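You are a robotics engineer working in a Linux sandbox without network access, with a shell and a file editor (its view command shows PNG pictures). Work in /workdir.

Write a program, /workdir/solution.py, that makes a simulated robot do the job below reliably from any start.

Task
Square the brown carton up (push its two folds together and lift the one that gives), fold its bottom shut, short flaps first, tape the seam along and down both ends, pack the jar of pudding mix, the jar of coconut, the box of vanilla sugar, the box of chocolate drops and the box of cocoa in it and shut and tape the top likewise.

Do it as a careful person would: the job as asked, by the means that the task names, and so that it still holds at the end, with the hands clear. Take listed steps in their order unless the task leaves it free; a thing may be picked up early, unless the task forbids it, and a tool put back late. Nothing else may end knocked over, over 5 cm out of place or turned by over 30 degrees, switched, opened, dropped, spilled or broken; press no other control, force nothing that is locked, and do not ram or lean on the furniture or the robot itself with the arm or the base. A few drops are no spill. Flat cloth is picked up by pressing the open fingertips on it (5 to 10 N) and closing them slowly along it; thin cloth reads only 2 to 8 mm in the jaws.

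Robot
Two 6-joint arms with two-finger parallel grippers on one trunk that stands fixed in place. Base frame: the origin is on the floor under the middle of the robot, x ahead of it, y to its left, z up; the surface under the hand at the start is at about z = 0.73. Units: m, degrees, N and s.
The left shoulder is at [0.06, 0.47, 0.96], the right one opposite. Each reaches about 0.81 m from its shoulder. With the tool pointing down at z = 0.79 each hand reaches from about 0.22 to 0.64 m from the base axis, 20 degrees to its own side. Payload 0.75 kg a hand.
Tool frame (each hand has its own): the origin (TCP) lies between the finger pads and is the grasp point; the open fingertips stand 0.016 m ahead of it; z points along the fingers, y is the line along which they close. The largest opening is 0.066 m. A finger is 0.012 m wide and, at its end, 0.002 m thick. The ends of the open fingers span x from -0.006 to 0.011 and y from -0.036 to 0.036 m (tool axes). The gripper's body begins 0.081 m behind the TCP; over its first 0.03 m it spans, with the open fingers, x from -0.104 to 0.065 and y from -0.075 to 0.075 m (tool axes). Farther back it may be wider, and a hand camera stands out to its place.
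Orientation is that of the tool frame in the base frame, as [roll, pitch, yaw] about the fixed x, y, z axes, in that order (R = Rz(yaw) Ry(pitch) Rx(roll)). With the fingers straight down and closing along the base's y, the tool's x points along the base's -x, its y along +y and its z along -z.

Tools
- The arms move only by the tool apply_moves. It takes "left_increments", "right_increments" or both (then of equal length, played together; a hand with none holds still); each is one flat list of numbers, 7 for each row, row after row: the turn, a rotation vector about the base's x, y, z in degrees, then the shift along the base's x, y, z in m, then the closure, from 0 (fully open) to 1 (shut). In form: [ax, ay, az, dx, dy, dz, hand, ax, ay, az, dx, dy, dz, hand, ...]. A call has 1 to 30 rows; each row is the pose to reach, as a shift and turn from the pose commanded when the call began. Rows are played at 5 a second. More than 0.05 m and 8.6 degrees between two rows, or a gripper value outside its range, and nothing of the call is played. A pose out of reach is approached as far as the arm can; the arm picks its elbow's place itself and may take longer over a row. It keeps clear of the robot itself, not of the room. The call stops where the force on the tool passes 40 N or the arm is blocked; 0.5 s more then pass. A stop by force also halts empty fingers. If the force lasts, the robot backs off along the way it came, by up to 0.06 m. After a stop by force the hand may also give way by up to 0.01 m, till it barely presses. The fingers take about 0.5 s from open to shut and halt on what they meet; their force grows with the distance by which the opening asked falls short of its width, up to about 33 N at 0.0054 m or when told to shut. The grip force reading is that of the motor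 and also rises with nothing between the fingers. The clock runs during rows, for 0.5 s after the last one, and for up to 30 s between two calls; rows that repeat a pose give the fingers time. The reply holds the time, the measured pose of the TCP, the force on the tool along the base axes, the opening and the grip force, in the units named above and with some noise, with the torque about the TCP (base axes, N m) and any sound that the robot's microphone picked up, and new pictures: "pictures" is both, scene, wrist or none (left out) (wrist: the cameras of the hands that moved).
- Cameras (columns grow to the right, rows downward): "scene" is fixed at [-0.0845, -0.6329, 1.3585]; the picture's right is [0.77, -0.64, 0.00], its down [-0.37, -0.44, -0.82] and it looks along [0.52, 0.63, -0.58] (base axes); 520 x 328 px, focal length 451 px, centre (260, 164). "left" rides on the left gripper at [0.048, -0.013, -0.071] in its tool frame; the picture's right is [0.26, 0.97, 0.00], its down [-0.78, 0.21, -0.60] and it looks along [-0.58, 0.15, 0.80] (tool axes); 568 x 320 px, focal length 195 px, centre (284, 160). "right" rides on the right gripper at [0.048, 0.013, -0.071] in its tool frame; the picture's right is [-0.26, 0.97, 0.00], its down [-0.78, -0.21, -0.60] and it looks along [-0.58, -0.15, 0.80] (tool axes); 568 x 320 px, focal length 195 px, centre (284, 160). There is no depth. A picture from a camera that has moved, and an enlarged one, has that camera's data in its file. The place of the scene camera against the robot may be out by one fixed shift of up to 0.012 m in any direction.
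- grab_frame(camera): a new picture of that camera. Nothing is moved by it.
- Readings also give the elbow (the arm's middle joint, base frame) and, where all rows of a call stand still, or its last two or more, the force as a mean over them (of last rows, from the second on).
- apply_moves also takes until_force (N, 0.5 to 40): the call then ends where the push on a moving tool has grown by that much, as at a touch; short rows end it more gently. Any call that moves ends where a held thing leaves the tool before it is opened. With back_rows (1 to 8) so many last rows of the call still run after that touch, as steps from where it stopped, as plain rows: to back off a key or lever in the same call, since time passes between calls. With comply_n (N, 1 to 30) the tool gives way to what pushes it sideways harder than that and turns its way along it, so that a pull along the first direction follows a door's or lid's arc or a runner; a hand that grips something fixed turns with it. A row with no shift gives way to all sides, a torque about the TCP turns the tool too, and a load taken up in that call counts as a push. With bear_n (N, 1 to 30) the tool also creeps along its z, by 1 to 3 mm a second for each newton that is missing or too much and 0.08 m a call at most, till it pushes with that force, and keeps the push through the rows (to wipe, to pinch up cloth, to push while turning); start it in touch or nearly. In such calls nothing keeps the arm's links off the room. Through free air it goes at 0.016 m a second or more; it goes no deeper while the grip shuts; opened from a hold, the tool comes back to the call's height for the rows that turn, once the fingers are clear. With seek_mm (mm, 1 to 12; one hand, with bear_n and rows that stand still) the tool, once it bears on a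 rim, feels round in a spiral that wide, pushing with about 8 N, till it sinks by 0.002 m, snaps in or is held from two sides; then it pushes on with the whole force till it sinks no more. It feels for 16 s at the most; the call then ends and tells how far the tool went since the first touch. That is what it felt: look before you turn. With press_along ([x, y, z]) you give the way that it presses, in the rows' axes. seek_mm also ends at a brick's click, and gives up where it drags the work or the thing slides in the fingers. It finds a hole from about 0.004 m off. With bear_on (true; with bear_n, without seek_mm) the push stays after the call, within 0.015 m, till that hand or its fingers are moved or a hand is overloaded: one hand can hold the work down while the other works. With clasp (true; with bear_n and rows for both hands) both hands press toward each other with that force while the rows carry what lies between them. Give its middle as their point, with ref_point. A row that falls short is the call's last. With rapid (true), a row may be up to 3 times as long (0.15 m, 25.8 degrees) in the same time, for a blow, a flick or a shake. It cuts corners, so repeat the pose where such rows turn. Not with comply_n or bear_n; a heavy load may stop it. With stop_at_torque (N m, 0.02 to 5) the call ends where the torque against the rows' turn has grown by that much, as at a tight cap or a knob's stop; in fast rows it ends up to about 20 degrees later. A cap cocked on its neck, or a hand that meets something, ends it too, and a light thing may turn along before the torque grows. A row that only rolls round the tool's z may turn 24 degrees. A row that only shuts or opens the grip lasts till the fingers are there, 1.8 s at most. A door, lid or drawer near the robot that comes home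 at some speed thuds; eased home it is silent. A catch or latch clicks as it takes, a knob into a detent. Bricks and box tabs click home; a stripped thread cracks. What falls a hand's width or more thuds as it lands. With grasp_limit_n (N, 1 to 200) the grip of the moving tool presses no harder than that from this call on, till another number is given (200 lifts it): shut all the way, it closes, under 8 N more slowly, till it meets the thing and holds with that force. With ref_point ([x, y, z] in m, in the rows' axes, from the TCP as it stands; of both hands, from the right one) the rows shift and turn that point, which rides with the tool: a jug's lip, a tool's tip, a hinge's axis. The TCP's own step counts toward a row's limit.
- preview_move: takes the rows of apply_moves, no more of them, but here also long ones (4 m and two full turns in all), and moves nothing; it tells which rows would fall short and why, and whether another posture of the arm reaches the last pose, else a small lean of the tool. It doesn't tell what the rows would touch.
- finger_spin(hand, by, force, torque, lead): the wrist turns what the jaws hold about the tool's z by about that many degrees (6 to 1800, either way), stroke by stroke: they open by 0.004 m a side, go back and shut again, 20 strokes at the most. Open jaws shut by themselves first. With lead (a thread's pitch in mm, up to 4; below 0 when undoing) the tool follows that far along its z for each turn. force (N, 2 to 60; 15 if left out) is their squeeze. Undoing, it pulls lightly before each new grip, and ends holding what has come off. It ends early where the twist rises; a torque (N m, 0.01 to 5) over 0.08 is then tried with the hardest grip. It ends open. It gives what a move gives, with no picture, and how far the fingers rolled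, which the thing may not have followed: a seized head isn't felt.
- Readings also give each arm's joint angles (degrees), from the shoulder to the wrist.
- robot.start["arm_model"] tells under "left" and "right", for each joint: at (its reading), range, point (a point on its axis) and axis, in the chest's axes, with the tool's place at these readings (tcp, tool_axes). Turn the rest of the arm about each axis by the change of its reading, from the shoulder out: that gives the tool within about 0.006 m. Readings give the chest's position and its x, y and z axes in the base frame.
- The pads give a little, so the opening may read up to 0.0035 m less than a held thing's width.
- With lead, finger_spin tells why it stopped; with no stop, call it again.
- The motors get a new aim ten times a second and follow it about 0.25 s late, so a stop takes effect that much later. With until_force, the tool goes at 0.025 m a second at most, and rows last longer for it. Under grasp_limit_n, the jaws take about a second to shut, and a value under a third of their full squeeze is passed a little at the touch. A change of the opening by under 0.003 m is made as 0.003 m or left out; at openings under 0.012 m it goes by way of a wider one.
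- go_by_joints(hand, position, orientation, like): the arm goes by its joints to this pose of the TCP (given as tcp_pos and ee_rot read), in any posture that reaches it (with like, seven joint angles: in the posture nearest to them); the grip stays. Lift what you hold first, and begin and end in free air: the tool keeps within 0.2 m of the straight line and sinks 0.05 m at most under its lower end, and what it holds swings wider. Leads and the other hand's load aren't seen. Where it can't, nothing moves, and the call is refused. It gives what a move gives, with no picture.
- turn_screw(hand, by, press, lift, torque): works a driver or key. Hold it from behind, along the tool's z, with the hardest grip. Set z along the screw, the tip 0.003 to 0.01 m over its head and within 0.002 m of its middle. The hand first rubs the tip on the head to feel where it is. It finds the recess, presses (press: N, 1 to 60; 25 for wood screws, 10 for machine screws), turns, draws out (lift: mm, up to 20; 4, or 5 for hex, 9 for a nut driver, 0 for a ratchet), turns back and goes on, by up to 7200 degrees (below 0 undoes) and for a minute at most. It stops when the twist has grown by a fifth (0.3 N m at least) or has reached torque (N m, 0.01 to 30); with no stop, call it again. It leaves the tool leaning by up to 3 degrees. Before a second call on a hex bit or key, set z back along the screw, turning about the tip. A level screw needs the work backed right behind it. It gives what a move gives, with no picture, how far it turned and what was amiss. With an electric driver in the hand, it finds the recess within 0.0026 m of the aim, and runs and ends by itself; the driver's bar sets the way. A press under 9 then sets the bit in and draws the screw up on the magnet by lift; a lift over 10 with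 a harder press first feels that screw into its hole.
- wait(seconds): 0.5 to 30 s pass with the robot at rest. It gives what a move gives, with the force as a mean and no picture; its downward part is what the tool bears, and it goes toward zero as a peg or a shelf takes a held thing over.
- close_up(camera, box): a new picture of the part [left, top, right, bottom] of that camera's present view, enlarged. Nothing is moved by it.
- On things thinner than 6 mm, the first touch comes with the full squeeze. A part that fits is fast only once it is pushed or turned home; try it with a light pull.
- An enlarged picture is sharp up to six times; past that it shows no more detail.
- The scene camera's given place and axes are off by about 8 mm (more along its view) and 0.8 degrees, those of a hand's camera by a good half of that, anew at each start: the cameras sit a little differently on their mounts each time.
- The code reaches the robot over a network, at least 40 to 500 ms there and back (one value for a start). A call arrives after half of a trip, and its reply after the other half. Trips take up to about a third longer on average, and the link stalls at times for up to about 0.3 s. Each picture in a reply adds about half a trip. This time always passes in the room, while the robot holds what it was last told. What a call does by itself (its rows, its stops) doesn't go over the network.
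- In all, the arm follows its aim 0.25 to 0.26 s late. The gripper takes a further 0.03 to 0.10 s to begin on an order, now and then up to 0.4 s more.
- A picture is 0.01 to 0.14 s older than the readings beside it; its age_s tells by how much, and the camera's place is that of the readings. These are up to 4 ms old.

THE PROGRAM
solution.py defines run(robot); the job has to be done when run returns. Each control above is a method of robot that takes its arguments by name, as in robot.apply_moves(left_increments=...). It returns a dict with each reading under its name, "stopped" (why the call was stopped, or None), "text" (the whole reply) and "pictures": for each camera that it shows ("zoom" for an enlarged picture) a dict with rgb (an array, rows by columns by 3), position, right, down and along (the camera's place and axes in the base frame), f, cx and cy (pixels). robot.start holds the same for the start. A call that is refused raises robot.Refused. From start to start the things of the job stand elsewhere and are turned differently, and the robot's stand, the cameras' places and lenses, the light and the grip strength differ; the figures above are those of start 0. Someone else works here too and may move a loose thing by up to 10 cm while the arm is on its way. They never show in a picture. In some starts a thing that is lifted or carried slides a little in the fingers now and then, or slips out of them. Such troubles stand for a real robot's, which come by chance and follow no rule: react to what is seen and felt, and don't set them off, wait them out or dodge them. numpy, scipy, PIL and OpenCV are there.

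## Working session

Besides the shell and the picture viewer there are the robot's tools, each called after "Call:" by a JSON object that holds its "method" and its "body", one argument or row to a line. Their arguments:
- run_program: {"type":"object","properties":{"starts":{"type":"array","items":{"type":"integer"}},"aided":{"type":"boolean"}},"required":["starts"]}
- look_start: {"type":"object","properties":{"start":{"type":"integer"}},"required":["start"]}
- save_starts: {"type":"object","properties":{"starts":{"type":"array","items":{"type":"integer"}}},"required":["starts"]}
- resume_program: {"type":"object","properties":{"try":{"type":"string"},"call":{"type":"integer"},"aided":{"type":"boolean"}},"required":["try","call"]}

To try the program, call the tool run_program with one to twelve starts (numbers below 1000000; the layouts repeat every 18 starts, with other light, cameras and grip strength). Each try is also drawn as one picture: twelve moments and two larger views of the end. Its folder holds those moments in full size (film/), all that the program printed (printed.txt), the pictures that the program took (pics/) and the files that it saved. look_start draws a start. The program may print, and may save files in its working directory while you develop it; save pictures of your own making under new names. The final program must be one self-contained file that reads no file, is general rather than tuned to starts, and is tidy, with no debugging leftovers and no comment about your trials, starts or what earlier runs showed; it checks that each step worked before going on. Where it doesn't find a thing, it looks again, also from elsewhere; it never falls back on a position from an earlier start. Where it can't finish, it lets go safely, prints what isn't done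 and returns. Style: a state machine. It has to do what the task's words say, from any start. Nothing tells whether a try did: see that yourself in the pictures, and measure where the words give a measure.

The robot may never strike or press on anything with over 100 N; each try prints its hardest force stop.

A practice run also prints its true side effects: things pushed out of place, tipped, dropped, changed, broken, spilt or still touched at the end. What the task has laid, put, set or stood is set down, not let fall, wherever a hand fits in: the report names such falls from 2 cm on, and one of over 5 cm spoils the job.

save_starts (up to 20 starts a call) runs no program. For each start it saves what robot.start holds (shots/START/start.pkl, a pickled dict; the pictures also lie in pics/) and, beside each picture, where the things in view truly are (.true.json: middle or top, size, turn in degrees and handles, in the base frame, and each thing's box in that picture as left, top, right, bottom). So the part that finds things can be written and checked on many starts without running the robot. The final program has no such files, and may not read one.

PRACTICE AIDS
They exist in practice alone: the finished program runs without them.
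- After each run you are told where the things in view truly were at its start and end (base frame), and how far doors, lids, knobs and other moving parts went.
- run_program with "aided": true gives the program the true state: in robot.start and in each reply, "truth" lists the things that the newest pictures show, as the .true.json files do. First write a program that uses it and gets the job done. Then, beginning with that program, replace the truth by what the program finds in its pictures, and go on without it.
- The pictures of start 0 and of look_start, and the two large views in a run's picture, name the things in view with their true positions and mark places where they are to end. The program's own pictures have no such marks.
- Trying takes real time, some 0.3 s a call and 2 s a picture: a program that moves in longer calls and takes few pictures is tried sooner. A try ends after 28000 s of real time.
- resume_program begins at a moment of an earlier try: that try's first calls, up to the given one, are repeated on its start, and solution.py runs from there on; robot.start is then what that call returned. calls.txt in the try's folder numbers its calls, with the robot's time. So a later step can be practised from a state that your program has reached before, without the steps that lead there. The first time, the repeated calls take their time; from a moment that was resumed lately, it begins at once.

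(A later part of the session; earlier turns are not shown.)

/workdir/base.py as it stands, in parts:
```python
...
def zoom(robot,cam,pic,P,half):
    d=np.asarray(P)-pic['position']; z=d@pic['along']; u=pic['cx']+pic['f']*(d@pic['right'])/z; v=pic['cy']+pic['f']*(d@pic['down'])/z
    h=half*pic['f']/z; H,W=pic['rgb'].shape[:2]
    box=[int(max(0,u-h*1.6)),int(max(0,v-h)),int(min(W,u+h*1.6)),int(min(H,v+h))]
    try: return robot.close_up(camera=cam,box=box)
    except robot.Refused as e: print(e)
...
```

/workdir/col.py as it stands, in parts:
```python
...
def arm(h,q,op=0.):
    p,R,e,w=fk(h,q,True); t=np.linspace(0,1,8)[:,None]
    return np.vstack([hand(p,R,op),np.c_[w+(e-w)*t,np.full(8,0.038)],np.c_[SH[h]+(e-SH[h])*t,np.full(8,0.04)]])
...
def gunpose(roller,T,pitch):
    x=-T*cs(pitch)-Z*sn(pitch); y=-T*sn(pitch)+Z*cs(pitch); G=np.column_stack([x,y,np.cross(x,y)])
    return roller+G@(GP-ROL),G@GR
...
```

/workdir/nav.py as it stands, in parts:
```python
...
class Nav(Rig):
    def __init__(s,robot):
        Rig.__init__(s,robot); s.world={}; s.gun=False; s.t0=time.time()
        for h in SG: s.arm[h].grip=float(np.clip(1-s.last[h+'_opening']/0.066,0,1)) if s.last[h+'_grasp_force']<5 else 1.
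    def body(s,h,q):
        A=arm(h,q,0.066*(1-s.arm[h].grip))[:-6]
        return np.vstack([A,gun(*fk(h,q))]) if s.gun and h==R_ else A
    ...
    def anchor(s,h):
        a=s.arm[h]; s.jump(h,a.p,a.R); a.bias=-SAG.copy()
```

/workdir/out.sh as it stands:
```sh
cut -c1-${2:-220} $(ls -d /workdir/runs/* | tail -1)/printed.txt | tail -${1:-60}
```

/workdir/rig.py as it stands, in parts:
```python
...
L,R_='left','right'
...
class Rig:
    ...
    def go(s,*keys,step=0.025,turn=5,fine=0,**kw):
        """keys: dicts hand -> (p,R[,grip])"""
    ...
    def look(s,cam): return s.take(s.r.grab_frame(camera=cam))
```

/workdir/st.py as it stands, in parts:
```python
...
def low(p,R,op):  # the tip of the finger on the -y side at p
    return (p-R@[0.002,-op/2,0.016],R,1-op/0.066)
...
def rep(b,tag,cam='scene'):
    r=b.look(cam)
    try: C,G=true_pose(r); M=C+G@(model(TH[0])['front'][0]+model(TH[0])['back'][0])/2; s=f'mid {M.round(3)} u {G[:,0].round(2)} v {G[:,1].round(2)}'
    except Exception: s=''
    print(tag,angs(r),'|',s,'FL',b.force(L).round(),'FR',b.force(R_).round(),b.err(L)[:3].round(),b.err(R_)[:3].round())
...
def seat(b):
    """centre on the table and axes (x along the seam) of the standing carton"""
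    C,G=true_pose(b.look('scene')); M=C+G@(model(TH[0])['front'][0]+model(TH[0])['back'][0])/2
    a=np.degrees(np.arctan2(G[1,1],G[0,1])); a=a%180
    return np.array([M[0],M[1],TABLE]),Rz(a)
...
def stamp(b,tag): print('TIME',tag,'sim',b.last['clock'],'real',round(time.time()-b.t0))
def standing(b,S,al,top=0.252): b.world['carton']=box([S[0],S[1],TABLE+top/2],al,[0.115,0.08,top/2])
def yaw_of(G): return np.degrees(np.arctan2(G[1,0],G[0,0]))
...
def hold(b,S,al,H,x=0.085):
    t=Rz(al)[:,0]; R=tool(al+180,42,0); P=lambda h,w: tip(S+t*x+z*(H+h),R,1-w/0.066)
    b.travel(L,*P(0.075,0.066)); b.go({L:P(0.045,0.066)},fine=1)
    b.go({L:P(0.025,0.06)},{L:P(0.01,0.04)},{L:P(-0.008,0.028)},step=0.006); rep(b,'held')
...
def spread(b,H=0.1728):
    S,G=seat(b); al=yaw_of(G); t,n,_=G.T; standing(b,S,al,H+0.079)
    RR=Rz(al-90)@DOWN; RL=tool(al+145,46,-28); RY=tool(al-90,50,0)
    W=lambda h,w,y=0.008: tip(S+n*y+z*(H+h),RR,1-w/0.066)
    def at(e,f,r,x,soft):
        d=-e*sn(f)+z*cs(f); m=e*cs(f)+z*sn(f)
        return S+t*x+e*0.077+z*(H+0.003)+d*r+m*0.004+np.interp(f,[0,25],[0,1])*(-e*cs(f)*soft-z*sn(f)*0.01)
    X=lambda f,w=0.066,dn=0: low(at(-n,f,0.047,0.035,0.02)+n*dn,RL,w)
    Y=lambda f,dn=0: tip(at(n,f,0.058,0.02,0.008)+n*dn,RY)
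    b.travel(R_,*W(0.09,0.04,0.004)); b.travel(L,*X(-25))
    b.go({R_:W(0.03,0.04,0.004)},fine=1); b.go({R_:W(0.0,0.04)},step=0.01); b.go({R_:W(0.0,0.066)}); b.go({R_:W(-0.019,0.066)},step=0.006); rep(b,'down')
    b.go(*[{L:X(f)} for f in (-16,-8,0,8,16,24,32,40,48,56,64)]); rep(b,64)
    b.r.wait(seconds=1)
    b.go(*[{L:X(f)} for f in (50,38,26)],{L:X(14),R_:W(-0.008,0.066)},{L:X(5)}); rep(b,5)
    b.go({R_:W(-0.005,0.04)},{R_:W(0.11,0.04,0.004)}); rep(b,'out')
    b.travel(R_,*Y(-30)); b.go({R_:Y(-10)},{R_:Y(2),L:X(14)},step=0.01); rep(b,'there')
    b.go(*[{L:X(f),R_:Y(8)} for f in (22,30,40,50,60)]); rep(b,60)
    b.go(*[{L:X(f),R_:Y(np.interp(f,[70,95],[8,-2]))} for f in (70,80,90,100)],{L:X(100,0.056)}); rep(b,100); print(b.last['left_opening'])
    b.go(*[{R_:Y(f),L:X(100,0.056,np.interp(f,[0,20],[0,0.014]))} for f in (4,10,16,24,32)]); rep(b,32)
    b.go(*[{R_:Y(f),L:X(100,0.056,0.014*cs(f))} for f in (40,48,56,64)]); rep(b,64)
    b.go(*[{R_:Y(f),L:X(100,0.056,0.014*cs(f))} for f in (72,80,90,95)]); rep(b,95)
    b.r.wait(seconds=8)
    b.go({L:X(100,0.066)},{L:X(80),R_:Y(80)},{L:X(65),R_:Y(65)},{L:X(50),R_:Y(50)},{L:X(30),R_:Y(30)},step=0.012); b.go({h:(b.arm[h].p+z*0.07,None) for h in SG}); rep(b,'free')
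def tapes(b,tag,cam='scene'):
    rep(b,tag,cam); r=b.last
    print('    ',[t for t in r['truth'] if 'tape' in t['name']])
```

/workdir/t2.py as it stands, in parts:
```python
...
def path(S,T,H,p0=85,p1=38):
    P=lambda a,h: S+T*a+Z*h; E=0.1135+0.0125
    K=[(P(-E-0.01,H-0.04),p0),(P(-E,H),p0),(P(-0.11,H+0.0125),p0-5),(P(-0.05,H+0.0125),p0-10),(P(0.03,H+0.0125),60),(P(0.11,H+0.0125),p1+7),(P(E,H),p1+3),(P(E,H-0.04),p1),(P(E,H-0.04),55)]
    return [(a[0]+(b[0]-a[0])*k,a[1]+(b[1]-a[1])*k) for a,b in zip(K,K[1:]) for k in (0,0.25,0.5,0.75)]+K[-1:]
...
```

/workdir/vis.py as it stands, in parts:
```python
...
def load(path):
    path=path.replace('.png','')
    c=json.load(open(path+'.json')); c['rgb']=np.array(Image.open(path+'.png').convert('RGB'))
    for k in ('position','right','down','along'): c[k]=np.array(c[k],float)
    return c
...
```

```bash
cd /workdir; for r in 043_start15 047_start15 048_start15 049_start3 050_start15; do echo == $r; cut -c1-110 runs/$r/printed.txt | tail -24; tail -12 runs/$r/solution.py | cut -c1-170; done
```

```text
== 043_start15
120 bB=-1.2 lB=-0.6 rB=1.1 w=117.5 | mid [ 0.46  -0.141  0.8  ] u [ 1.    0.02 -0.  ] v [-0.02  1.   -0.  ] FL
free bB=-1.2 lB=-0.6 rB=1.1 w=81.6 | mid [ 0.459 -0.177  0.808] u [ 1.    0.01 -0.  ] v [-0.01  1.   -0.  ] FL
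130 bB=-1.2 lB=-0.6 rB=1.1 w=125.8 | mid [ 0.462 -0.118  0.794] u [ 1.  0. -0.] v [-0.  1. -0.] FL [ 5. -4. -2
free bB=-1.2 lB=-0.6 rB=1.1 w=81.6 | mid [ 0.46  -0.167  0.808] u [ 1. -0. -0.] v [0. 1. 0.] FL [ 5. -5. -3.] 
FAR right [0.0046 0.0106 0.0358]
130 bB=-1.2 lB=3.1 rB=1.1 w=109.8 | mid [ 0.463 -0.082  0.804] u [ 1.  0. -0.] v [-0.  1.  0.] FL [ 4. -4. -2.
held bB=-1.1 lB=2.9 rB=1.1 w=111.7 | mid [ 0.464 -0.082  0.803] u [ 1.    0.01 -0.  ] v [-0.01  1.    0.  ] FL
free bB=-1.1 lB=1.4 rB=1.1 w=81.6 | mid [ 0.461 -0.133  0.808] u [ 1.    0.01 -0.  ] v [-0.01  1.    0.  ] FL 
FAR right [ 0.01   -0.0009  0.0392]
138 bB=-1.1 lB=3.1 rB=1.1 w=135.0 | mid [ 0.467 -0.086  0.786] u [ 1.    0.04 -0.  ] v [-0.04  1.   -0.  ] FL 
held bB=-1.1 lB=3.3 rB=1.0 w=135.0 | mid [ 0.468 -0.083  0.786] u [ 1.    0.04 -0.  ] v [-0.04  1.   -0.  ] FL
free bB=-1.1 lB=1.3 rB=1.0 w=92.8 | mid [ 0.459 -0.147  0.809] u [ 1.    0.04 -0.  ] v [-0.04  1.    0.  ] FL 
import sys; sys.path.insert(0,'/workdir')
from st import *
def run(robot):
    b=Rig(robot)
    b.go(up(b,L,0.1))
    overbend(b,82,120,0)
    overbend(b,82,130,0)
    overbend(b,82,130,20)
    overbend(b,82,138,20)
== 047_start15
[ 0.4193 -0.1886  0.73  ] [-0.168   0.9858  0.    ]
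left bB=0.3 lB=1.3 rB=1.0 w=89.8 | mid [ 0.419 -0.189  0.856] u [-0. -0. -1.] v [-0.17  0.99  0.  ] FL [-12.  
right bB=0.3 lB=1.3 rB=1.0 w=89.8 | mid [ 0.419 -0.189  0.856] u [-0. -0. -1.] v [-0.17  0.99  0.  ] FL [-9. 1
there bB=0.3 lB=1.3 rB=1.0 w=89.8 | mid [ 0.419 -0.189  0.856] u [-0. -0. -1.] v [-0.17  0.99  0.  ] FL [-11. 
10 bB=0.3 lB=6.9 rB=5.5 w=89.4 | mid [ 0.419 -0.187  0.856] u [-0.  0. -1.] v [-0.17  0.99  0.  ] FL [-14.  20
30 bB=0.3 lB=24.2 rB=21.9 w=89.3 | mid [ 0.419 -0.188  0.857] u [-0. -0. -1.] v [-0.17  0.99  0.  ] FL [-14.  
60 bB=0.3 lB=52.4 rB=55.2 w=89.3 | mid [ 0.419 -0.188  0.857] u [-0.  0. -1.] v [-0.17  0.99  0.  ] FL [-16.  
90 bB=0.3 lB=80.3 rB=87.3 w=88.7 | mid [ 0.418 -0.187  0.856] u [-0.  0. -1.] v [-0.17  0.98  0.  ] FL [-15.  
10 bB=0.3 lB=41.8 rB=45.4 w=88.2 | mid [ 0.417 -0.187  0.857] u [-0. -0. -1.] v [-0.18  0.98 -0.  ] FL [ 16. -
135 bB=0.3 lB=126.9 rB=128.2 w=87.7 | mid [ 0.417 -0.186  0.856] u [ 0.  0. -1.] v [-0.18  0.98  0.  ] FL [ 20
10 bB=0.3 lB=68.5 rB=69.4 w=87.8 | mid [ 0.417 -0.186  0.856] u [-0.  0. -1.] v [-0.18  0.98  0.  ] FL [ 15. -
135 bB=0.3 lB=126.7 rB=128.0 w=87.4 | mid [ 0.417 -0.186  0.856] u [ 0.  0. -1.] v [-0.18  0.98  0.  ] FL [ 13
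10 bB=0.3 lB=76.2 rB=77.0 w=87.5 | mid [ 0.417 -0.185  0.856] u [ 0. -0. -1.] v [-0.18  0.98 -0.  ] FL [ 15. -
    def pose(h,f,r=0.055):
        e=side[h]*t; d=-e*sn(f)+z*cs(f); n=e*cs(f)+z*sn(f)
        el=np.interp(f,[0,90,135],[45,55,62])
        return tip(S+e*0.11+z*H+d*r+n*0.004,frame(-e*cs(el)-z*sn(el),e*side[h]))
    b.go({R_:(b.arm[R_].p+[-0.08,-0.15,0.07],None,1)})
    for h in side:
        p,R,g=pose(h,-25); b.jump(h,p+z*0.10+side[h]*t*0.06,R); rep(b,h)
    b.go({h:pose(h,-25) for h in side},step=0.02,fine=1); rep(b,'there'); a=-25
    for e,hold in [(10,0),(30,0),(60,0),(90,0),(10,0),(135,0),(10,0),(135,10),(10,0)]:
        b.go(*[{h:pose(h,f) for h in side} for f in np.linspace(a,e,int(abs(e-a)/8)+2)[1:]]); a=e
        if hold: b.r.wait(seconds=hold)
        rep(b,e)
== 048_start15
TIME 0 sim 273.6 real 0
FAR left [ 0.0012 -0.0005  0.0331]
TIME 1 sim 278.6 real 8
twisted bB=0.3 fB=-0.5 fT=0.7 lB=76.1 rB=76.9 w=87.4 | mid [ 0.424 -0.129  0.856] u [ 0. -0. -1.] v [-0.86  0.
TIME 2 sim 295.4 real 45
there bB=0.3 fB=-0.5 fT=0.7 lB=76.1 rB=76.9 w=87.4 | mid [ 0.424 -0.129  0.856] u [ 0. -0. -1.] v [-0.86  0.51
FAR left [0.0215 0.0178 0.0032]
30 bB=12.2 bT=1.6 fB=12.2 fT=-0.7 lB=76.6 rB=76.9 w=89.9 | mid [ 0.434 -0.119  0.856] u [ 0. -0. -1.] v [-0.83
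FAR left [0.0589 0.0419 0.0236]
60 bB=12.8 bT=5.4 fB=12.4 fT=-4.8 lB=77.1 rB=77.2 w=89.9 | mid [ 0.456 -0.107  0.856] u [-0.  0. -1.] v [-0.75
STOP stopped in row 4 (left hand): the force on the tool passed its limit at 40 N (the readings are from after
90 bB=7.2 bT=7.8 fB=1.7 fT=-3.5 lB=76.2 rB=77.0 w=89.9 | mid [ 0.466 -0.102  0.856] u [-0. -0. -1.] v [-0.71  
10 bB=8.2 bT=1.0 fB=6.8 fT=0.5 lB=75.9 rB=76.9 w=89.1 | mid [ 0.425 -0.123  0.857] u [ 0.  0. -1.] v [-0.85  0
STOP stopped in row 11 (left hand): the force on the tool passed its limit at 40 N (the readings are from afte
90 bB=9.5 fB=3.4 fT=-1.3 lB=76.2 rB=77.0 w=89.4 | mid [ 0.47  -0.097  0.857] u [ 0.  0. -1.] v [-0.7   0.72  0
10 bB=9.0 bT=-1.1 fB=7.8 fT=2.9 lB=76.2 rB=77.0 w=89.3 | mid [ 0.426 -0.124  0.856] u [ 0. -0. -1.] v [-0.86  
TIME 3 sim 348.2 real 180
TIME 4 sim 348.2 real 210
later bB=7.9 bT=-1.1 fB=6.8 fT=2.8 lB=76.2 rB=77.0 w=89.3 | mid [ 0.426 -0.125  0.856] u [ 0.  0. -1.] v [-0.8
TIME 5 sim 348.2 real 212
import sys,time; sys.path.insert(0,'/workdir')
from st import *
def run(robot):
    b=Nav(robot); stamp(b,0)
    b.go({L:(b.arm[L].p+[-0.05,0.15,0.03],None),R_:(b.arm[R_].p+[0,-0.08,0.06],None)})
    for h in SG: b.anchor(h)
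    stamp(b,1)
    twist(b,np.array([0.42,-0.13,TABLE]),150); stamp(b,2)
    longs(b,[(30,0),(60,0),(90,0),(10,0),(90,20),(10,0)]); stamp(b,3)
    b.r.wait(seconds=10); stamp(b,4); rep(b,'later'); stamp(b,5)
== 049_start3
begin 12:36:49
end 12:37:01 11.563225030899048
import time
def run(robot):
    t=time.time(); print('begin',time.strftime('%H:%M:%S'))
    robot.wait(seconds=10); print('end',time.strftime('%H:%M:%S'),time.time()-t)
== 050_start15
[ 0.4174 -0.185   0.73  ] [-0.1845  0.9828  0.    ]
118 bB=0.3 lB=112.9 rB=119.1 w=87.4 | mid [ 0.417 -0.185  0.856] u [ 0. -0. -1.] v [-0.18  0.98 -0.  ] FL [-17
70 bB=0.3 lB=78.5 rB=77.0 w=87.4 | mid [ 0.418 -0.185  0.856] u [-0. -0. -1.] v [-0.18  0.98  0.  ] FL [ 19. -
118 lB=115.6 rB=119.5 w=87.7 | mid [ 0.417 -0.185  0.856] u [-0.  0. -1.] v [-0.18  0.98  0.  ] FL [-16.  24. 
70 lB=80.0 rB=77.0 w=87.7 | mid [ 0.417 -0.184  0.856] u [-0. -0. -1.] v [-0.18  0.98 -0.  ] FL [ 20. -28.   2
118 lB=114.5 rB=120.1 w=87.7 | mid [ 0.417 -0.184  0.856] u [-0. -0. -1.] v [-0.18  0.98  0.  ] FL [-17.  26. 
70 lB=79.8 rB=77.0 w=87.6 | mid [ 0.417 -0.183  0.856] u [ 0. -0. -1.] v [-0.18  0.98 -0.  ] FL [ 20. -30.   1
STOP stopped in row 8 (left hand): the force on the tool passed its limit at 40 N (the readings are from after
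160 lB=125.5 rB=134.6 w=87.9 | mid [ 0.416 -0.182  0.856] u [ 0. -0. -1.] v [-0.18  0.98 -0.  ] FL [ 15. -24. 
70 lB=76.2 rB=79.6 w=88.8 | mid [ 0.417 -0.189  0.856] u [-0. -0. -1.] v [-0.17  0.98  0.  ] FL [ 20. -29.   2
        e=side[h]*t; d=-e*sn(f)+z*cs(f); n=e*cs(f)+z*sn(f)
        el=np.interp(f,[0,90,135,160],[45,55,62,80 if h==R_ else 62])
        return tip(S+e*0.11+z*H+d*r+n*0.004,frame(-e*cs(el)-z*sn(el),e*side[h]))
    for h in side: b.jump(h,*pose(h,5)[:2])
    a=5
    for e,hold in [(118,20),(70,0),(118,30),(70,0),(118,30),(70,0)]:
        b.go(*[{h:pose(h,f) for h in side} for f in np.linspace(a,e,int(abs(e-a)/12)+2)[1:]]); a=e
        if hold: b.r.wait(seconds=hold)
        rep(b,e)
    b.go(*[{h:pose(h,min(f,145) if h==L else f) for h in side} for f in (90,110,130,145,160)]); rep(b,160)
    b.r.wait(seconds=10)
    b.go(*[{h:pose(h,f) for h in side} for f in (145,130,110,90,70)]); rep(b,70)
```

```bash
cd /workdir; python - <<'E'
s=open('/workdir/st.py').read()
s=s.replace("W=lambda h,w,y=0.008: tip(S+n*y+z*(H+h),RR,1-w/0.066)\n    def at(","W=lambda h,w,y=0.021: tip(S+n*y+z*(H+h),RR,1-w/0.066)\n    def at(")
s=s.replace("X=lambda f,w=0.066,dn=0: low(at(-n,f,0.047,0.035,0.02)+n*dn,RL,w)","X=lambda f,w=0.066,dn=0,r=0.047: low(at(-n,f,r,0.035,0.024)+n*dn,RL,w)")
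s=s.replace("b.go({R_:W(0.0,0.04)},step=0.01); b.go({R_:W(0.0,0.066)}); b.go({R_:W(-0.019,0.066)},step=0.006); rep(b,'down')\n    b.go(*[{L:X(f)} for f in (-16,-8,0,8,16,24,32,40,48,56,64)]); rep(b,64)\n    b.r.wait(seconds=1)\n    b.go(*[{L:X(f)} for f in (50,38,26)],{L:X(14),R_:W(-0.008,0.066)},{L:X(5)}); rep(b,5)",
"b.go({R_:W(0.0,0.04,0.004)},{R_:W(0.0,0.04)},step=0.01); b.go({R_:W(0.0,0.066)}); b.go({R_:W(-0.021,0.066)},step=0.006); rep(b,'down')\n    b.go(*[{L:X(f,r=0.057)} for f in (-16,-8,0,8,16,24,32,40,48,56,64,72,78)]); rep(b,78)\n    b.r.wait(seconds=4)\n    b.go(*[{L:X(f,r=0.057)} for f in (64,50)],{L:X(38,r=0.057),R_:W(-0.012,0.066)},{L:X(26),R_:W(-0.008,0.066)},{L:X(12)}); rep(b,12)")
s=s.replace("{R_:Y(2),L:X(14)},step=0.01)","{R_:Y(2),L:X(22)},step=0.01)").replace("for f in (22,30,40,50,60)]); rep(b,60)","for f in (30,40,50,60)]); rep(b,60)")
open('/workdir/st.py','w').write(s)
E
```

```text
(no output)
```

Call:
{"method": "resume_program", "body": {
  "try": "runs/047_start15",
  "call": 123,
  "aided": true
}}

```text
start 15: the program ran to its end; ended at 405 s after 63 calls; force stops 0; side effects: carton back bottom is still touched; carton front bottom is still touched; tape gun is still touched; picture: runs/058_start15/film.png
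truly, at the start (base frame, m): jar of pudding mix middle [0.342, 0.039, 0.763], turned -177.0 degrees; brown carton inside top [0.366, -0.17, 0.808], turned -85.0 degrees; jar of coconut middle [0.458, 0.146, 0.763], turned 45.0 degrees; box of vanilla sugar middle [0.339, 0.197, 0.748], turned 158.0 degrees; box of chocolate drops middle [0.631, 0.171, 0.749], turned 46.0 degrees; box of cocoa middle [0.504, 0.269, 0.761], turned -164.0 degrees; brown carton left wall middle [0.407, -0.131, 0.738], turned to 2.0 degrees (shut 90.0, open 0.0); brown carton left bottom flap middle [0.322, -0.139, 0.738], turned to 0.0 degrees (shut 90.0, open 0.0); brown carton front bottom flap middle [0.322, -0.174, 0.732], turned to 0.0 degrees (shut 90.0, open 0.0); brown carton left top flap middle [0.491, -0.123, 0.738], turned to 0.0 degrees (shut 90.0, open 0.0); brown carton front top flap middle [0.499, -0.158, 0.732], turned to 0.0 degrees (shut 90.0, open 0.0); brown carton back wall middle [0.423, -0.315, 0.741], turned to 178.0 degrees (shut 90.0, open 0.0); brown carton back bottom flap middle [0.335, -0.323, 0.741], turned to 0.0 degrees (shut 90.0, open 0.0); brown carton back top flap middle [0.512, -0.307, 0.741], turned to 0.0 degrees (shut 90.0, open 0.0); carton leaflet middle [0.797, -0.151, 0.863], turned -103.0 degrees
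truly, at the end (base frame, m): jar of pudding mix middle [0.342, 0.056, 0.763], turned -175.0 degrees; brown carton inside top [0.427, -0.129, 0.901], turned -31.0 degrees; jar of coconut middle [0.46, 0.172, 0.763], turned 51.0 degrees; box of vanilla sugar middle [0.339, 0.197, 0.748], turned 158.0 degrees; box of chocolate drops middle [0.631, 0.171, 0.749], turned 46.0 degrees; box of cocoa middle [0.504, 0.269, 0.761], turned -164.0 degrees; brown carton left bottom flap middle [0.364, -0.091, 0.903], turned to 90.0 degrees (shut 90.0, open 0.0); brown carton left wall middle [0.331, -0.072, 0.856], turned to 89.8 degrees (shut 90.0, open 0.0); red tape gun middle [0.572, -0.222, 1.003], turned -47.0 degrees; brown carton back bottom flap middle [0.447, -0.096, 0.907], turned to 90.3 degrees (shut 90.0, open 0.0); brown carton front bottom flap middle [0.407, -0.162, 0.907], turned to 90.3 degrees (shut 90.0, open 0.0); brown carton back wall middle [0.467, -0.063, 0.856], turned to 90.2 degrees (shut 90.0, open 0.0); brown carton left top flap middle [0.331, -0.072, 0.771], turned to -0.0 degrees (shut 90.0, open 0.0); brown carton right bottom flap middle [0.491, -0.167, 0.903], turned to 90.0 degrees (shut 90.0, open 0.0); brown carton back top flap middle [0.467, -0.064, 0.768], turned to 0.9 degrees (shut 90.0, open 0.0); brown carton right wall middle [0.523, -0.186, 0.856], turned to 89.8 degrees (shut 90.0, open 0.0)
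truly, parts that move: brown carton left wall turns from 90 (shut) to 0 (open) degrees: 2 at the start, 2 to 89.8 on the way, 89.8 at the end; brown carton left bottom flap turns from 90 (shut) to 0 (open) degrees: 0 at the start, 0 to 90 on the way, 90 at the end; brown carton front bottom flap turns from 90 (shut) to 0 (open) degrees: 0 at the start, -4 to 90.3 on the way, 90.3 at the end; brown carton left top flap turns from 90 (shut) to 0 (open) degrees: 0 at the start, 0 to 0 on the way, -0 at the end; brown carton front top flap turns from 90 (shut) to 0 (open) degrees: 0 at the start, -1 to 6.5 on the way, 1.4 at the end; brown carton back wall turns from 90 (shut) to 0 (open) degrees: 178 at the start, 90.2 to 178 on the way, 90.2 at the end; brown carton back bottom flap turns from 90 (shut) to 0 (open) degrees: 0 at the start, 0 to 90.3 on the way, 90.3 at the end; brown carton back top flap turns from 90 (shut) to 0 (open) degrees: 0 at the start, -4.5 to 5 on the way, 0.9 at the end
57  0.  ] FL [-10.  18.   1.] FR [ -9. -10.  -4.] [ 4.  3. -2.] [-1. -2.  1.]
60 bB=63.5 fB=7.0 lB=87.7 rB=88.2 w=89.4 | mid [ 0.425 -0.132  0.856] u [-0.  0. -1.] v [-0.86  0.51  0.  ] FL [ 5. -3.  9.] FR [ -9. -11.  -1.] [6. 3. 7.] [-0. -2.  0.]
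100 bB=90.3 bT=3.8 fB=1.3 lB=90.0 rB=90.0 w=89.4 | mid [ 0.429 -0.127  0.856] u [-0. -0. -1.] v [-0.86  0.51  0.  ] FL [ 5. -3. 10.] FR [ 9. 10. -2.] [ 6. -2. 16.] [-2. -1.  0.]
0.0567
32 bB=90.3 bT=2.6 fB=29.4 lB=90.0 rB=90.0 w=89.4 | mid [ 0.429 -0.128  0.856] u [ 0.  0. -1.] v [-0.86  0.51 -0.  ] FL [-8. 19. 11.] FR [-10. -13.   3.] [12.  3. 17.] [-0. -3.  2.]
64 bB=90.3 bT=4.5 fB=61.4 lB=90.0 rB=90.0 w=89.4 | mid [ 0.43  -0.126  0.856] u [-0. -0. -1.] v [-0.86  0.51  0.  ] FL [ 11. -13.   4.] FR [-10.  -9.   7.] [ 9. -0. 17.] [0. 2. 8.]
95 bB=90.3 bT=4.9 fB=90.3 fT=-0.7 lB=90.0 rB=90.0 w=89.4 | mid [ 0.43  -0.125  0.856] u [-0. -0. -1.] v [-0.86  0.51  0.  ] FL [ 11. -14.   6.] FR [-1. -2. 17.] [ 3. -2. 17.] [ 2.  5. 16.]
free bB=52.9 fB=52.6 fT=2.0 lB=87.4 rB=87.5 w=89.5 | mid [ 0.427 -0.13   0.856] u [ 0. -0. -1.] v [-0.86  0.51 -0.  ] FL [-2.  0. -7.] FR [ 2.  1. -7.] [  2.   0. -12.] [ 2. -2. -0.]
TIME 3 sim 363.2 real 196
{'name': 'red tape gun', 'centre': [0.534, -0.572, 0.759], 'size': [0.307, 0.125, 0.058], 'yaw': 0.0, 'tilt': 0, 'foot_top_z': [0.73, 0.788], 'handles': [[0.44, -0.589, 0.759]]}
0 [array([-23.0595,  33.6189, 129.0671, 146.9017,  31.64  ,  12.8391]), array([-23.0595,  23.6867, 130.6593, 137.3816,  25.0281,  23.6298]), array([-23.0595,  14.4175, 130.4735, 118.917 ,  19.1028,  43.4996])]
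[ 0.6 -0.5 -0.8 -0.  -0.1 -0.1]
gun 0.022 {'name': 'red tape gun', 'centre': [0.531, -0.574, 0.845], 'size': [0.307, 0.125, 0.058], 'yaw': -1.0, 'tilt': 6, 'foot_top_z': [0.801, 0.89], 'handles': [[0.438, -0.59, 0.855]]} [ 0.4828 -0.5877  0.8441]
TIME 4 sim 384.9 real 235
held bB=90.3 bT=0.9 fB=90.1 fT=1.4 lB=90.0 rB=90.0 w=89.8 | mid [ 0.427 -0.129  0.856] u [ 0. -0. -1.] v [-0.86  0.51 -0.  ] FL [ 1. -6. 13.] FR [  4.  -3. -10.] [ 2. -4. 16.] [-3.  0. -6.]
TIME 5 sim 393.7 real 259
before bB=90.3 bT=0.9 fB=90.3 lB=90.0 rB=90.0 w=89.8 | mid [ 0.427 -0.129  0.856] u [ 0. -0. -1.] v [-0.86  0.51 -0.  ] FL [ 0. -3. 14.] FR [-17.  -7. -10.] [ 3. -4. 16.] [ -2.   1. -10.]
     [{'name': 'red tape gun', 'centre': [0.572, -0.222, 1.003], 'size': [0.307, 0.125, 0.058], 'yaw': -47.0, 'tilt': 88, 'foot_top_z': [0.841, 1.166], 'handles': [[0.547, -0.202, 1.093]]}]
[ 0.5743 -0.2182  1.005 ]
TIME 6 sim 404.0 real 290
```

```bash
cd /workdir; sh out.sh 100 230 | head -28; tail -3 $(ls -d runs/* | tail -1)/calls.txt
```

```text
TIME 0 sim 273.6 real 0
FAR left [ 0.0012 -0.0005  0.0331]
twisted bB=0.3 fB=-0.6 fT=0.8 lB=76.1 rB=76.9 w=87.4 | mid [ 0.413 -0.129  0.856] u [ 0.  0. -1.] v [-0.81  0.58 -0.  ] FL [-2.  2.  2.] FR [ 2.  1. -6.] [-1.  1. -5.] [-0. -1. -1.]
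TIME 2 sim 295.3 real 45
down bB=0.3 bT=1.7 fB=-2.5 fT=-1.0 lB=79.2 rB=80.0 w=87.9 | mid [ 0.415 -0.127  0.856] u [ 0. -0. -1.] v [-0.82  0.57 -0.  ] FL [-5.  5.  2.] FR [ 2.  4. 18.] [ 1. -2.  2.] [ 3.  2. 15.]
FAR left [0.0292 0.0156 0.0412]
78 bB=24.0 fB=-1.5 fT=6.5 lB=82.5 rB=83.0 w=89.8 | mid [ 0.419 -0.144  0.856] u [-0.  0. -1.] v [-0.8  0.6  0. ] FL [ 2. 20. 26.] FR [ -3. -13.  17.] [29. 16. 41.] [ 10. -13.   9.]
12 bB=31.6 fB=-1.7 fT=1.2 lB=84.4 rB=85.0 w=89.7 | mid [ 0.413 -0.134  0.859] u [-0.   -0.02 -1.  ] v [-0.81  0.59 -0.01] FL [ 14. -16.  -2.] FR [-1. -1. -8.] [ -1.   0. -11.] [ 2. -2. -2.]
out bB=30.2 fB=-1.4 lB=84.1 rB=84.8 w=89.7 | mid [ 0.412 -0.136  0.856] u [-0. -0. -1.] v [-0.8   0.59 -0.  ] FL [ 12. -14.  -4.] FR [-14. -14.  -7.] [ -0.   1. -10.] [ 0.  0. -1.]
there bB=31.5 fB=5.3 fT=1.2 lB=84.3 rB=85.0 w=89.7 | mid [ 0.418 -0.137  0.856] u [-0.  0. -1.] v [-0.82  0.57  0.  ] FL [-10.  18.   1.] FR [ -9. -10.  -4.] [ 4.  3. -2.] [-1. -2.  1.]
60 bB=63.5 fB=7.0 lB=87.7 rB=88.2 w=89.4 | mid [ 0.425 -0.132  0.856] u [-0.  0. -1.] v [-0.86  0.51  0.  ] FL [ 5. -3.  9.] FR [ -9. -11.  -1.] [6. 3. 7.] [-0. -2.  0.]
100 bB=90.3 bT=3.8 fB=1.3 lB=90.0 rB=90.0 w=89.4 | mid [ 0.429 -0.127  0.856] u [-0. -0. -1.] v [-0.86  0.51  0.  ] FL [ 5. -3. 10.] FR [ 9. 10. -2.] [ 6. -2. 16.] [-2. -1.  0.]
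0.0567
32 bB=90.3 bT=2.6 fB=29.4 lB=90.0 rB=90.0 w=89.4 | mid [ 0.429 -0.128  0.856] u [ 0.  0. -1.] v [-0.86  0.51 -0.  ] FL [-8. 19. 11.] FR [-10. -13.   3.] [12.  3. 17.] [-0. -3.  2.]
64 bB=90.3 bT=4.5 fB=61.4 lB=90.0 rB=90.0 w=89.4 | mid [ 0.43  -0.126  0.856] u [-0. -0. -1.] v [-0.86  0.51  0.  ] FL [ 11. -13.   4.] FR [-10.  -9.   7.] [ 9. -0. 17.] [0. 2. 8.]
95 bB=90.3 bT=4.9 fB=90.3 fT=-0.7 lB=90.0 rB=90.0 w=89.4 | mid [ 0.43  -0.125  0.856] u [-0. -0. -1.] v [-0.86  0.51  0.  ] FL [ 11. -14.   6.] FR [-1. -2. 17.] [ 3. -2. 17.] [ 2.  5. 16.]
free bB=52.9 fB=52.6 fT=2.0 lB=87.4 rB=87.5 w=89.5 | mid [ 0.427 -0.13   0.856] u [ 0. -0. -1.] v [-0.86  0.51 -0.  ] FL [-2.  0. -7.] FR [ 2.  1. -7.] [  2.   0. -12.] [ 2. -2. -0.]
TIME 3 sim 363.2 real 196
{'name': 'red tape gun', 'centre': [0.534, -0.572, 0.759], 'size': [0.307, 0.125, 0.058], 'yaw': 0.0, 'tilt': 0, 'foot_top_z': [0.73, 0.788], 'handles': [[0.44, -0.589, 0.759]]}
0 [array([-23.0595,  33.6189, 129.0671, 146.9017,  31.64  ,  12.8391]), array([-23.0595,  23.6867, 130.6593, 137.3816,  25.0281,  23.6298]), array([-23.0595,  14.4175, 130.4735, 118.917 ,  19.1028,  43.4996])]
[ 0.6 -0.5 -0.8 -0.  -0.1 -0.1]
gun 0.022 {'name': 'red tape gun', 'centre': [0.531, -0.574, 0.845], 'size': [0.307, 0.125, 0.058], 'yaw': -1.0, 'tilt': 6, 'foot_top_z': [0.801, 0.89], 'handles': [[0.438, -0.59, 0.855]]} [ 0.4828 -0.5877  0.8441]
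TIME 4 sim 384.9 real 235
held bB=90.3 bT=0.9 fB=90.1 fT=1.4 lB=90.0 rB=90.0 w=89.8 | mid [ 0.427 -0.129  0.856] u [ 0. -0. -1.] v [-0.86  0.51 -0.  ] FL [ 1. -6. 13.] FR [  4.  -3. -10.] [ 2. -4. 16.] [-3.  0. -6.]
TIME 5 sim 393.7 real 259
before bB=90.3 bT=0.9 fB=90.3 lB=90.0 rB=90.0 w=89.8 | mid [ 0.427 -0.129  0.856] u [ 0. -0. -1.] v [-0.86  0.51 -0.  ] FL [ 0. -3. 14.] FR [-17.  -7. -10.] [ 3. -4. 16.] [ -2.   1. -10.]
     [{'name': 'red tape gun', 'centre': [0.572, -0.222, 1.003], 'size': [0.307, 0.125, 0.058], 'yaw': -47.0, 'tilt': 88, 'foot_top_z': [0.841, 1.166], 'handles': [[0.547, -0.202, 1.093]]}]
[ 0.5743 -0.2182  1.005 ]
184 402.1 s apply_moves
185 404.0 s apply_moves
186 404.4 s grab_frame
```

```bash
cd /workdir
mkdir -p ck; python - <<'E'
s=open('/workdir/nav.py').read()
s=s.replace("""    def body(s,h,q):""","""        f='/workdir/ck/%.1f_%.4f.pkl'%(s.last['clock'],s.last['right_tcp_pos'][0])
        if os.path.exists(f): s.arm,s.world,s.gun,s.keep=pickle.load(open(f,'rb')); print('checkpoint')
    def save(s): pickle.dump((s.arm,s.world,s.gun,s.keep),open('/workdir/ck/%.1f_%.4f.pkl'%(s.last['clock'],s.last['right_tcp_pos'][0]),'wb'))
    def body(s,h,q):""").replace("import time","import time,os").replace("s.gun=False; s.t0","s.gun=False; s.keep={}; s.t0")
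open('/workdir/nav.py','w').write(s)
s=open('/workdir/st.py').read()
s=s.replace("    r=b.look(cam)\n    try:","    r=b.look(cam); b.save()\n    try:")
open('/workdir/st.py','w').write(s)
E
cat > solution.py <<'E'
import sys,time; sys.path.insert(0,'/workdir')
from st import *
def run(robot):
    b=Nav(robot); stamp(b,0); b.gun=True; b.arm[R_].grip=1
    S,G=seat(b); al=yaw_of(G); standing(b,S,al,0.18); T=G[:,0]; H=0.178; E=0.126
    b.anchor(R_)
    K=lambda a,h,p: {R_:gunpose(S+T*a+z*(H+h),T,p)}
    def see(tag,P):
        tapes(b,tag); print('     ',b.last['text'][-300:] if 'sound' in b.last['text'].lower() else '')
        zoom(robot,'scene',b.pics['scene'],P,0.09)
    b.go(K(-E-0.02,-0.045,80),fine=2); see('off',S+z*H-T*0.1); b.look('left')
    r=b.go(K(-E,-0.045,80),K(-E+0.008,-0.045,80),step=0.005); print(r['text']); see('touch',S+z*H-T*0.1)
    b.go(K(-E+0.008,-0.02,80),K(-E+0.008,0,80),step=0.006); see('up',S+z*H-T*0.1)
    b.go(K(-E+0.012,0.006,78),K(-0.105,0.007,74),K(-0.06,0.006,68),step=0.008); see('top',S+z*H-T*0.08); b.look('left')
    b.go(K(0.0,0.006,62),step=0.008); see('mid',S+z*H-T*0.05); b.look('left')
E
```

```text
(no output)
```

Call:
{"method": "resume_program", "body": {
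  "try": "runs/058_start15",
  "call": 186,
  "aided": true
}}

```text
start 15: the program ran to its end; ended at 430 s after 22 calls; force stops 0; side effects: carton back bottom is still touched; carton front bottom is still touched; tape gun is still touched; picture: runs/059_start15/film.png
truly, at the start (base frame, m): jar of pudding mix middle [0.342, 0.039, 0.763], turned -177.0 degrees; brown carton inside top [0.366, -0.17, 0.808], turned -85.0 degrees; jar of coconut middle [0.458, 0.146, 0.763], turned 45.0 degrees; box of vanilla sugar middle [0.339, 0.197, 0.748], turned 158.0 degrees; box of chocolate drops middle [0.631, 0.171, 0.749], turned 46.0 degrees; box of cocoa middle [0.504, 0.269, 0.761], turned -164.0 degrees; brown carton left wall middle [0.407, -0.131, 0.738], turned to 2.0 degrees (shut 90.0, open 0.0); brown carton left bottom flap middle [0.322, -0.139, 0.738], turned to 0.0 degrees (shut 90.0, open 0.0); brown carton front bottom flap middle [0.322, -0.174, 0.732], turned to 0.0 degrees (shut 90.0, open 0.0); brown carton left top flap middle [0.491, -0.123, 0.738], turned to 0.0 degrees (shut 90.0, open 0.0); brown carton front top flap middle [0.499, -0.158, 0.732], turned to 0.0 degrees (shut 90.0, open 0.0); brown carton back wall middle [0.423, -0.315, 0.741], turned to 178.0 degrees (shut 90.0, open 0.0); brown carton back bottom flap middle [0.335, -0.323, 0.741], turned to 0.0 degrees (shut 90.0, open 0.0); brown carton back top flap middle [0.512, -0.307, 0.741], turned to 0.0 degrees (shut 90.0, open 0.0); carton leaflet middle [0.797, -0.151, 0.863], turned -103.0 degrees
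truly, at the end (base frame, m): brown carton middle [0.388, -0.195, 0.856], turned -31.0 degrees; jar of pudding mix middle [0.342, 0.056, 0.763], turned -175.0 degrees; brown carton inside top [0.427, -0.129, 0.901], turned -31.0 degrees; jar of coconut middle [0.46, 0.172, 0.763], turned 51.0 degrees; box of vanilla sugar middle [0.339, 0.197, 0.748], turned 158.0 degrees; box of chocolate drops middle [0.631, 0.171, 0.749], turned 46.0 degrees; box of cocoa middle [0.504, 0.269, 0.761], turned -164.0 degrees; brown carton left bottom flap middle [0.364, -0.091, 0.903], turned to 90.0 degrees (shut 90.0, open 0.0); brown carton left wall middle [0.331, -0.072, 0.856], turned to 89.8 degrees (shut 90.0, open 0.0); red tape gun middle [0.403, -0.122, 1.069], turned -32.0 degrees; brown carton back bottom flap middle [0.447, -0.096, 0.907], turned to 90.3 degrees (shut 90.0, open 0.0); brown carton front bottom flap middle [0.407, -0.162, 0.907], turned to 90.3 degrees (shut 90.0, open 0.0); brown carton back wall middle [0.467, -0.063, 0.856], turned to 90.2 degrees (shut 90.0, open 0.0); brown carton left top flap middle [0.331, -0.072, 0.771], turned to -0.0 degrees (shut 90.0, open 0.0); brown carton right bottom flap middle [0.49, -0.167, 0.903], turned to 90.0 degrees (shut 90.0, open 0.0); brown carton back top flap middle [0.467, -0.064, 0.768], turned to 0.9 degrees (shut 90.0, open 0.0)
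truly, parts that move: brown carton left wall turns from 90 (shut) to 0 (open) degrees: 2 at the start, 2 to 89.8 on the way, 89.8 at the end; brown carton left bottom flap turns from 90 (shut) to 0 (open) degrees: 0 at the start, 0 to 90 on the way, 90 at the end; brown carton front bottom flap turns from 90 (shut) to 0 (open) degrees: 0 at the start, -4 to 90.3 on the way, 90.3 at the end; brown carton left top flap turns from 90 (shut) to 0 (open) degrees: 0 at the start, 0 to 0 on the way, -0 at the end; brown carton front top flap turns from 90 (shut) to 0 (open) degrees: 0 at the start, -1 to 6.5 on the way, 1.4 at the end; brown carton back wall turns from 90 (shut) to 0 (open) degrees: 178 at the start, 90.2 to 178 on the way, 90.2 at the end; brown carton back bottom flap turns from 90 (shut) to 0 (open) degrees: 0 at the start, 0 to 90.3 on the way, 90.3 at the end; brown carton back top flap turns from 90 (shut) to 0 (open) degrees: 0 at the start, -4.6 to 5 on the way, 0.9 at the end
1. -2. 14.] FR [ 7.  3. -9.] [0. 0. 0.] [ 0. -0. -3.]
     [{'name': 'red tape gun', 'centre': [0.572, -0.22, 1.006], 'size': [0.307, 0.125, 0.058], 'yaw': -40.0, 'tilt': 88, 'foot_top_z': [0.844, 1.169], 'handles': [[0.545, -0.201, 1.095]]}]
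      
clock: 414.2
left_tcp_pos: [0.3473, -0.0855, 0.9281]
left_ee_rot: [180.0, 49.9, 148.7]
left_wrist_force: [0.9, -0.9, 13.1]
left_torque: [0.07, -0.06, 0.08]
left_opening: 0.0283
left_grasp_force: 0.0
left_joint angles: [71.8, 35.6, 0.0, 76.4, -52.6, 38.7, 74.3]
left_elbow: [0.1301, 0.2581, 1.1689]
right_tcp_pos: [0.5332, -0.1888, 1.0537]
right_ee_rot: [-166.2, 35.8, -112.7]
right_wrist_force: [20.9, 7.3, -1.1]
right_torque: [-0.13, 0.07, 0.17]
right_opening: 0.022
right_grasp_force: 22.8
right_joint angles: [26.8, 14.5, 0.0, 80.1, 14.2, 49.6, -41.8]
right_elbow: [0.1788, -0.4102, 1.235]
right joints allow a turn about the tool's z of: [210.0, -130.0]
chest position: [0.0002, 0.0001, 0.9601]
chest axes: [[1.0, 0.0, 0.0], [0.0, 1.0, 0.0], [0.0, 0.0, 1.0]]
touch bB=90.3 bT=0.9 fB=90.3 lB=90.0 rB=90.0 w=89.8 | mid [ 0.427 -0.129  0.856] u [ 0. -0. -1.] v [-0.86  0.51 -0.  ] FL [ 1. -1. 13.] FR [21.  7. -1.] [0. 0. 0.] [ 3. -4. -0.]
     [{'name': 'red tape gun', 'centre': [0.551, -0.211, 1.009], 'size': [0.307, 0.125, 0.058], 'yaw': -41.0, 'tilt': 88, 'foot_top_z': [0.846, 1.173], 'handles': [[0.523, -0.19, 1.098]]}]
      
up bB=90.3 bT=0.9 fB=90.3 lB=90.0 rB=90.0 w=89.8 | mid [ 0.427 -0.129  0.856] u [ 0. -0. -1.] v [-0.86  0.51 -0.  ] FL [-1. -1. 12.] FR [ -1.  -3. -11.] [0. 0. 0.] [ 1. -3.  1.]
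     [{'name': 'red tape gun', 'centre': [0.55, -0.21, 1.056], 'size': [0.307, 0.125, 0.058], 'yaw': -40.0, 'tilt': 88, 'foot_top_z': [0.892, 1.219], 'handles': [[0.521, -0.189, 1.144]]}]
      
top bB=90.3 bT=0.9 fB=90.3 lB=90.0 rB=90.0 w=89.8 | mid [ 0.427 -0.129  0.856] u [ 0. -0. -1.] v [-0.86  0.51 -0.  ] FL [ 0.  0. 14.] FR [12. 11.  4.] [0. 0. 0.] [-2. -1.  9.]
     [{'name': 'red tape gun', 'centre': [0.469, -0.16, 1.07], 'size': [0.307, 0.125, 0.058], 'yaw': -32.0, 'tilt': 90, 'foot_top_z': [0.905, 1.236], 'handles': [[0.426, -0.133, 1.151]]}]
      
mid bB=90.3 bT=0.9 fB=90.3 lB=90.0 rB=90.0 w=89.8 | mid [ 0.427 -0.129  0.856] u [ 0. -0. -1.] v [-0.86  0.51 -0.  ] FL [ 0. -0. 13.] FR [8. 9. 0.] [0. 0. 0.] [-3. -1. 10.]
     [{'name': 'red tape gun', 'centre': [0.403, -0.122, 1.069], 'size': [0.307, 0.125, 0.058], 'yaw': -32.0, 'tilt': 90, 'foot_top_z': [0.904, 1.234], 'handles': [[0.354, -0.09, 1.144]]}]
```

```bash
cd /workdir; sh out.sh 100 400 | head -38; ls $(ls -d runs/* | tail -1)/pics | grep png | tr '\n' ' '
```

```text
TIME 0 sim 404.4 real 0
off bB=90.3 bT=0.9 fB=90.3 fT=1.4 lB=90.0 rB=90.0 w=89.8 | mid [ 0.427 -0.129  0.856] u [ 0. -0. -1.] v [-0.86  0.51 -0.  ] FL [ 1. -2. 14.] FR [ 7.  3. -9.] [0. 0. 0.] [ 0. -0. -3.]
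     [{'name': 'red tape gun', 'centre': [0.572, -0.22, 1.006], 'size': [0.307, 0.125, 0.058], 'yaw': -40.0, 'tilt': 88, 'foot_top_z': [0.844, 1.169], 'handles': [[0.545, -0.201, 1.095]]}]
      
clock: 414.2
left_tcp_pos: [0.3473, -0.0855, 0.9281]
left_ee_rot: [180.0, 49.9, 148.7]
left_wrist_force: [0.9, -0.9, 13.1]
left_torque: [0.07, -0.06, 0.08]
left_opening: 0.0283
left_grasp_force: 0.0
left_joint angles: [71.8, 35.6, 0.0, 76.4, -52.6, 38.7, 74.3]
left_elbow: [0.1301, 0.2581, 1.1689]
right_tcp_pos: [0.5332, -0.1888, 1.0537]
right_ee_rot: [-166.2, 35.8, -112.7]
right_wrist_force: [20.9, 7.3, -1.1]
right_torque: [-0.13, 0.07, 0.17]
right_opening: 0.022
right_grasp_force: 22.8
right_joint angles: [26.8, 14.5, 0.0, 80.1, 14.2, 49.6, -41.8]
right_elbow: [0.1788, -0.4102, 1.235]
right joints allow a turn about the tool's z of: [210.0, -130.0]
chest position: [0.0002, 0.0001, 0.9601]
chest axes: [[1.0, 0.0, 0.0], [0.0, 1.0, 0.0], [0.0, 0.0, 1.0]]
touch bB=90.3 bT=0.9 fB=90.3 lB=90.0 rB=90.0 w=89.8 | mid [ 0.427 -0.129  0.856] u [ 0. -0. -1.] v [-0.86  0.51 -0.  ] FL [ 1. -1. 13.] FR [21.  7. -1.] [0. 0. 0.] [ 3. -4. -0.]
     [{'name': 'red tape gun', 'centre': [0.551, -0.211, 1.009], 'size': [0.307, 0.125, 0.058], 'yaw': -41.0, 'tilt': 88, 'foot_top_z': [0.846, 1.173], 'handles': [[0.523, -0.19, 1.098]]}]
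      
up bB=90.3 bT=0.9 fB=90.3 lB=90.0 rB=90.0 w=89.8 | mid [ 0.427 -0.129  0.856] u [ 0. -0. -1.] v [-0.86  0.51 -0.  ] FL [-1. -1. 12.] FR [ -1.  -3. -11.] [0. 0. 0.] [ 1. -3.  1.]
     [{'name': 'red tape gun', 'centre': [0.55, -0.21, 1.056], 'size': [0.307, 0.125, 0.058], 'yaw': -40.0, 'tilt': 88, 'foot_top_z': [0.892, 1.219], 'handles': [[0.521, -0.189, 1.144]]}]
      
top bB=90.3 bT=0.9 fB=90.3 lB=90.0 rB=90.0 w=89.8 | mid [ 0.427 -0.129  0.856] u [ 0. -0. -1.] v [-0.86  0.51 -0.  ] FL [ 0.  0. 14.] FR [12. 11.  4.] [0. 0. 0.] [-2. -1.  9.]
     [{'name': 'red tape gun', 'centre': [0.469, -0.16, 1.07], 'size': [0.307, 0.125, 0.058], 'yaw': -32.0, 'tilt': 90, 'foot_top_z': [0.905, 1.236], 'handles': [[0.426, -0.133, 1.151]]}]
      
mid bB=90.3 bT=0.9 fB=90.3 lB=90.0 rB=90.0 w=89.8 | mid [ 0.427 -0.129  0.856] u [ 0. -0. -1.] v [-0.86  0.51 -0.  ] FL [ 0. -0. 13.] FR [8. 9. 0.] [0. 0. 0.] [-3. -1. 10.]
     [{'name': 'red tape gun', 'centre': [0.403, -0.122, 1.069], 'size': [0.307, 0.125, 0.058], 'yaw': -32.0, 'tilt': 90, 'foot_top_z': [0.904, 1.234], 'handles': [[0.354, -0.09, 1.144]]}]
      
230_scene.png 231_scene.png 236_scene.png 237_zoom.png 238_left.png 240_scene.png 241_zoom.png 243_scene.png 244_zoom.png 246_scene.png 247_zoom.png 248_left.png 250_scene.png 251_zoom.png 252_left.png 
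```

```bash
cd /workdir; python - <<'E'
from PIL import Image
P='/workdir/runs/059_start15/pics/'
ims=[Image.open(P+f'{k}.png').convert('RGB').resize((600,360),Image.LANCZOS).point(lambda v:min(255,v*1.5)) for k in ('241_zoom','244_zoom','247_zoom','251_zoom','248_left','252_left')]
M=Image.new('RGB',(1200,1080))
for i,m in enumerate(ims): M.paste(m,(600*(i%2),360*(i//2)))
M.save('/workdir/view/m.png')
E
```

```text
(no output)
```

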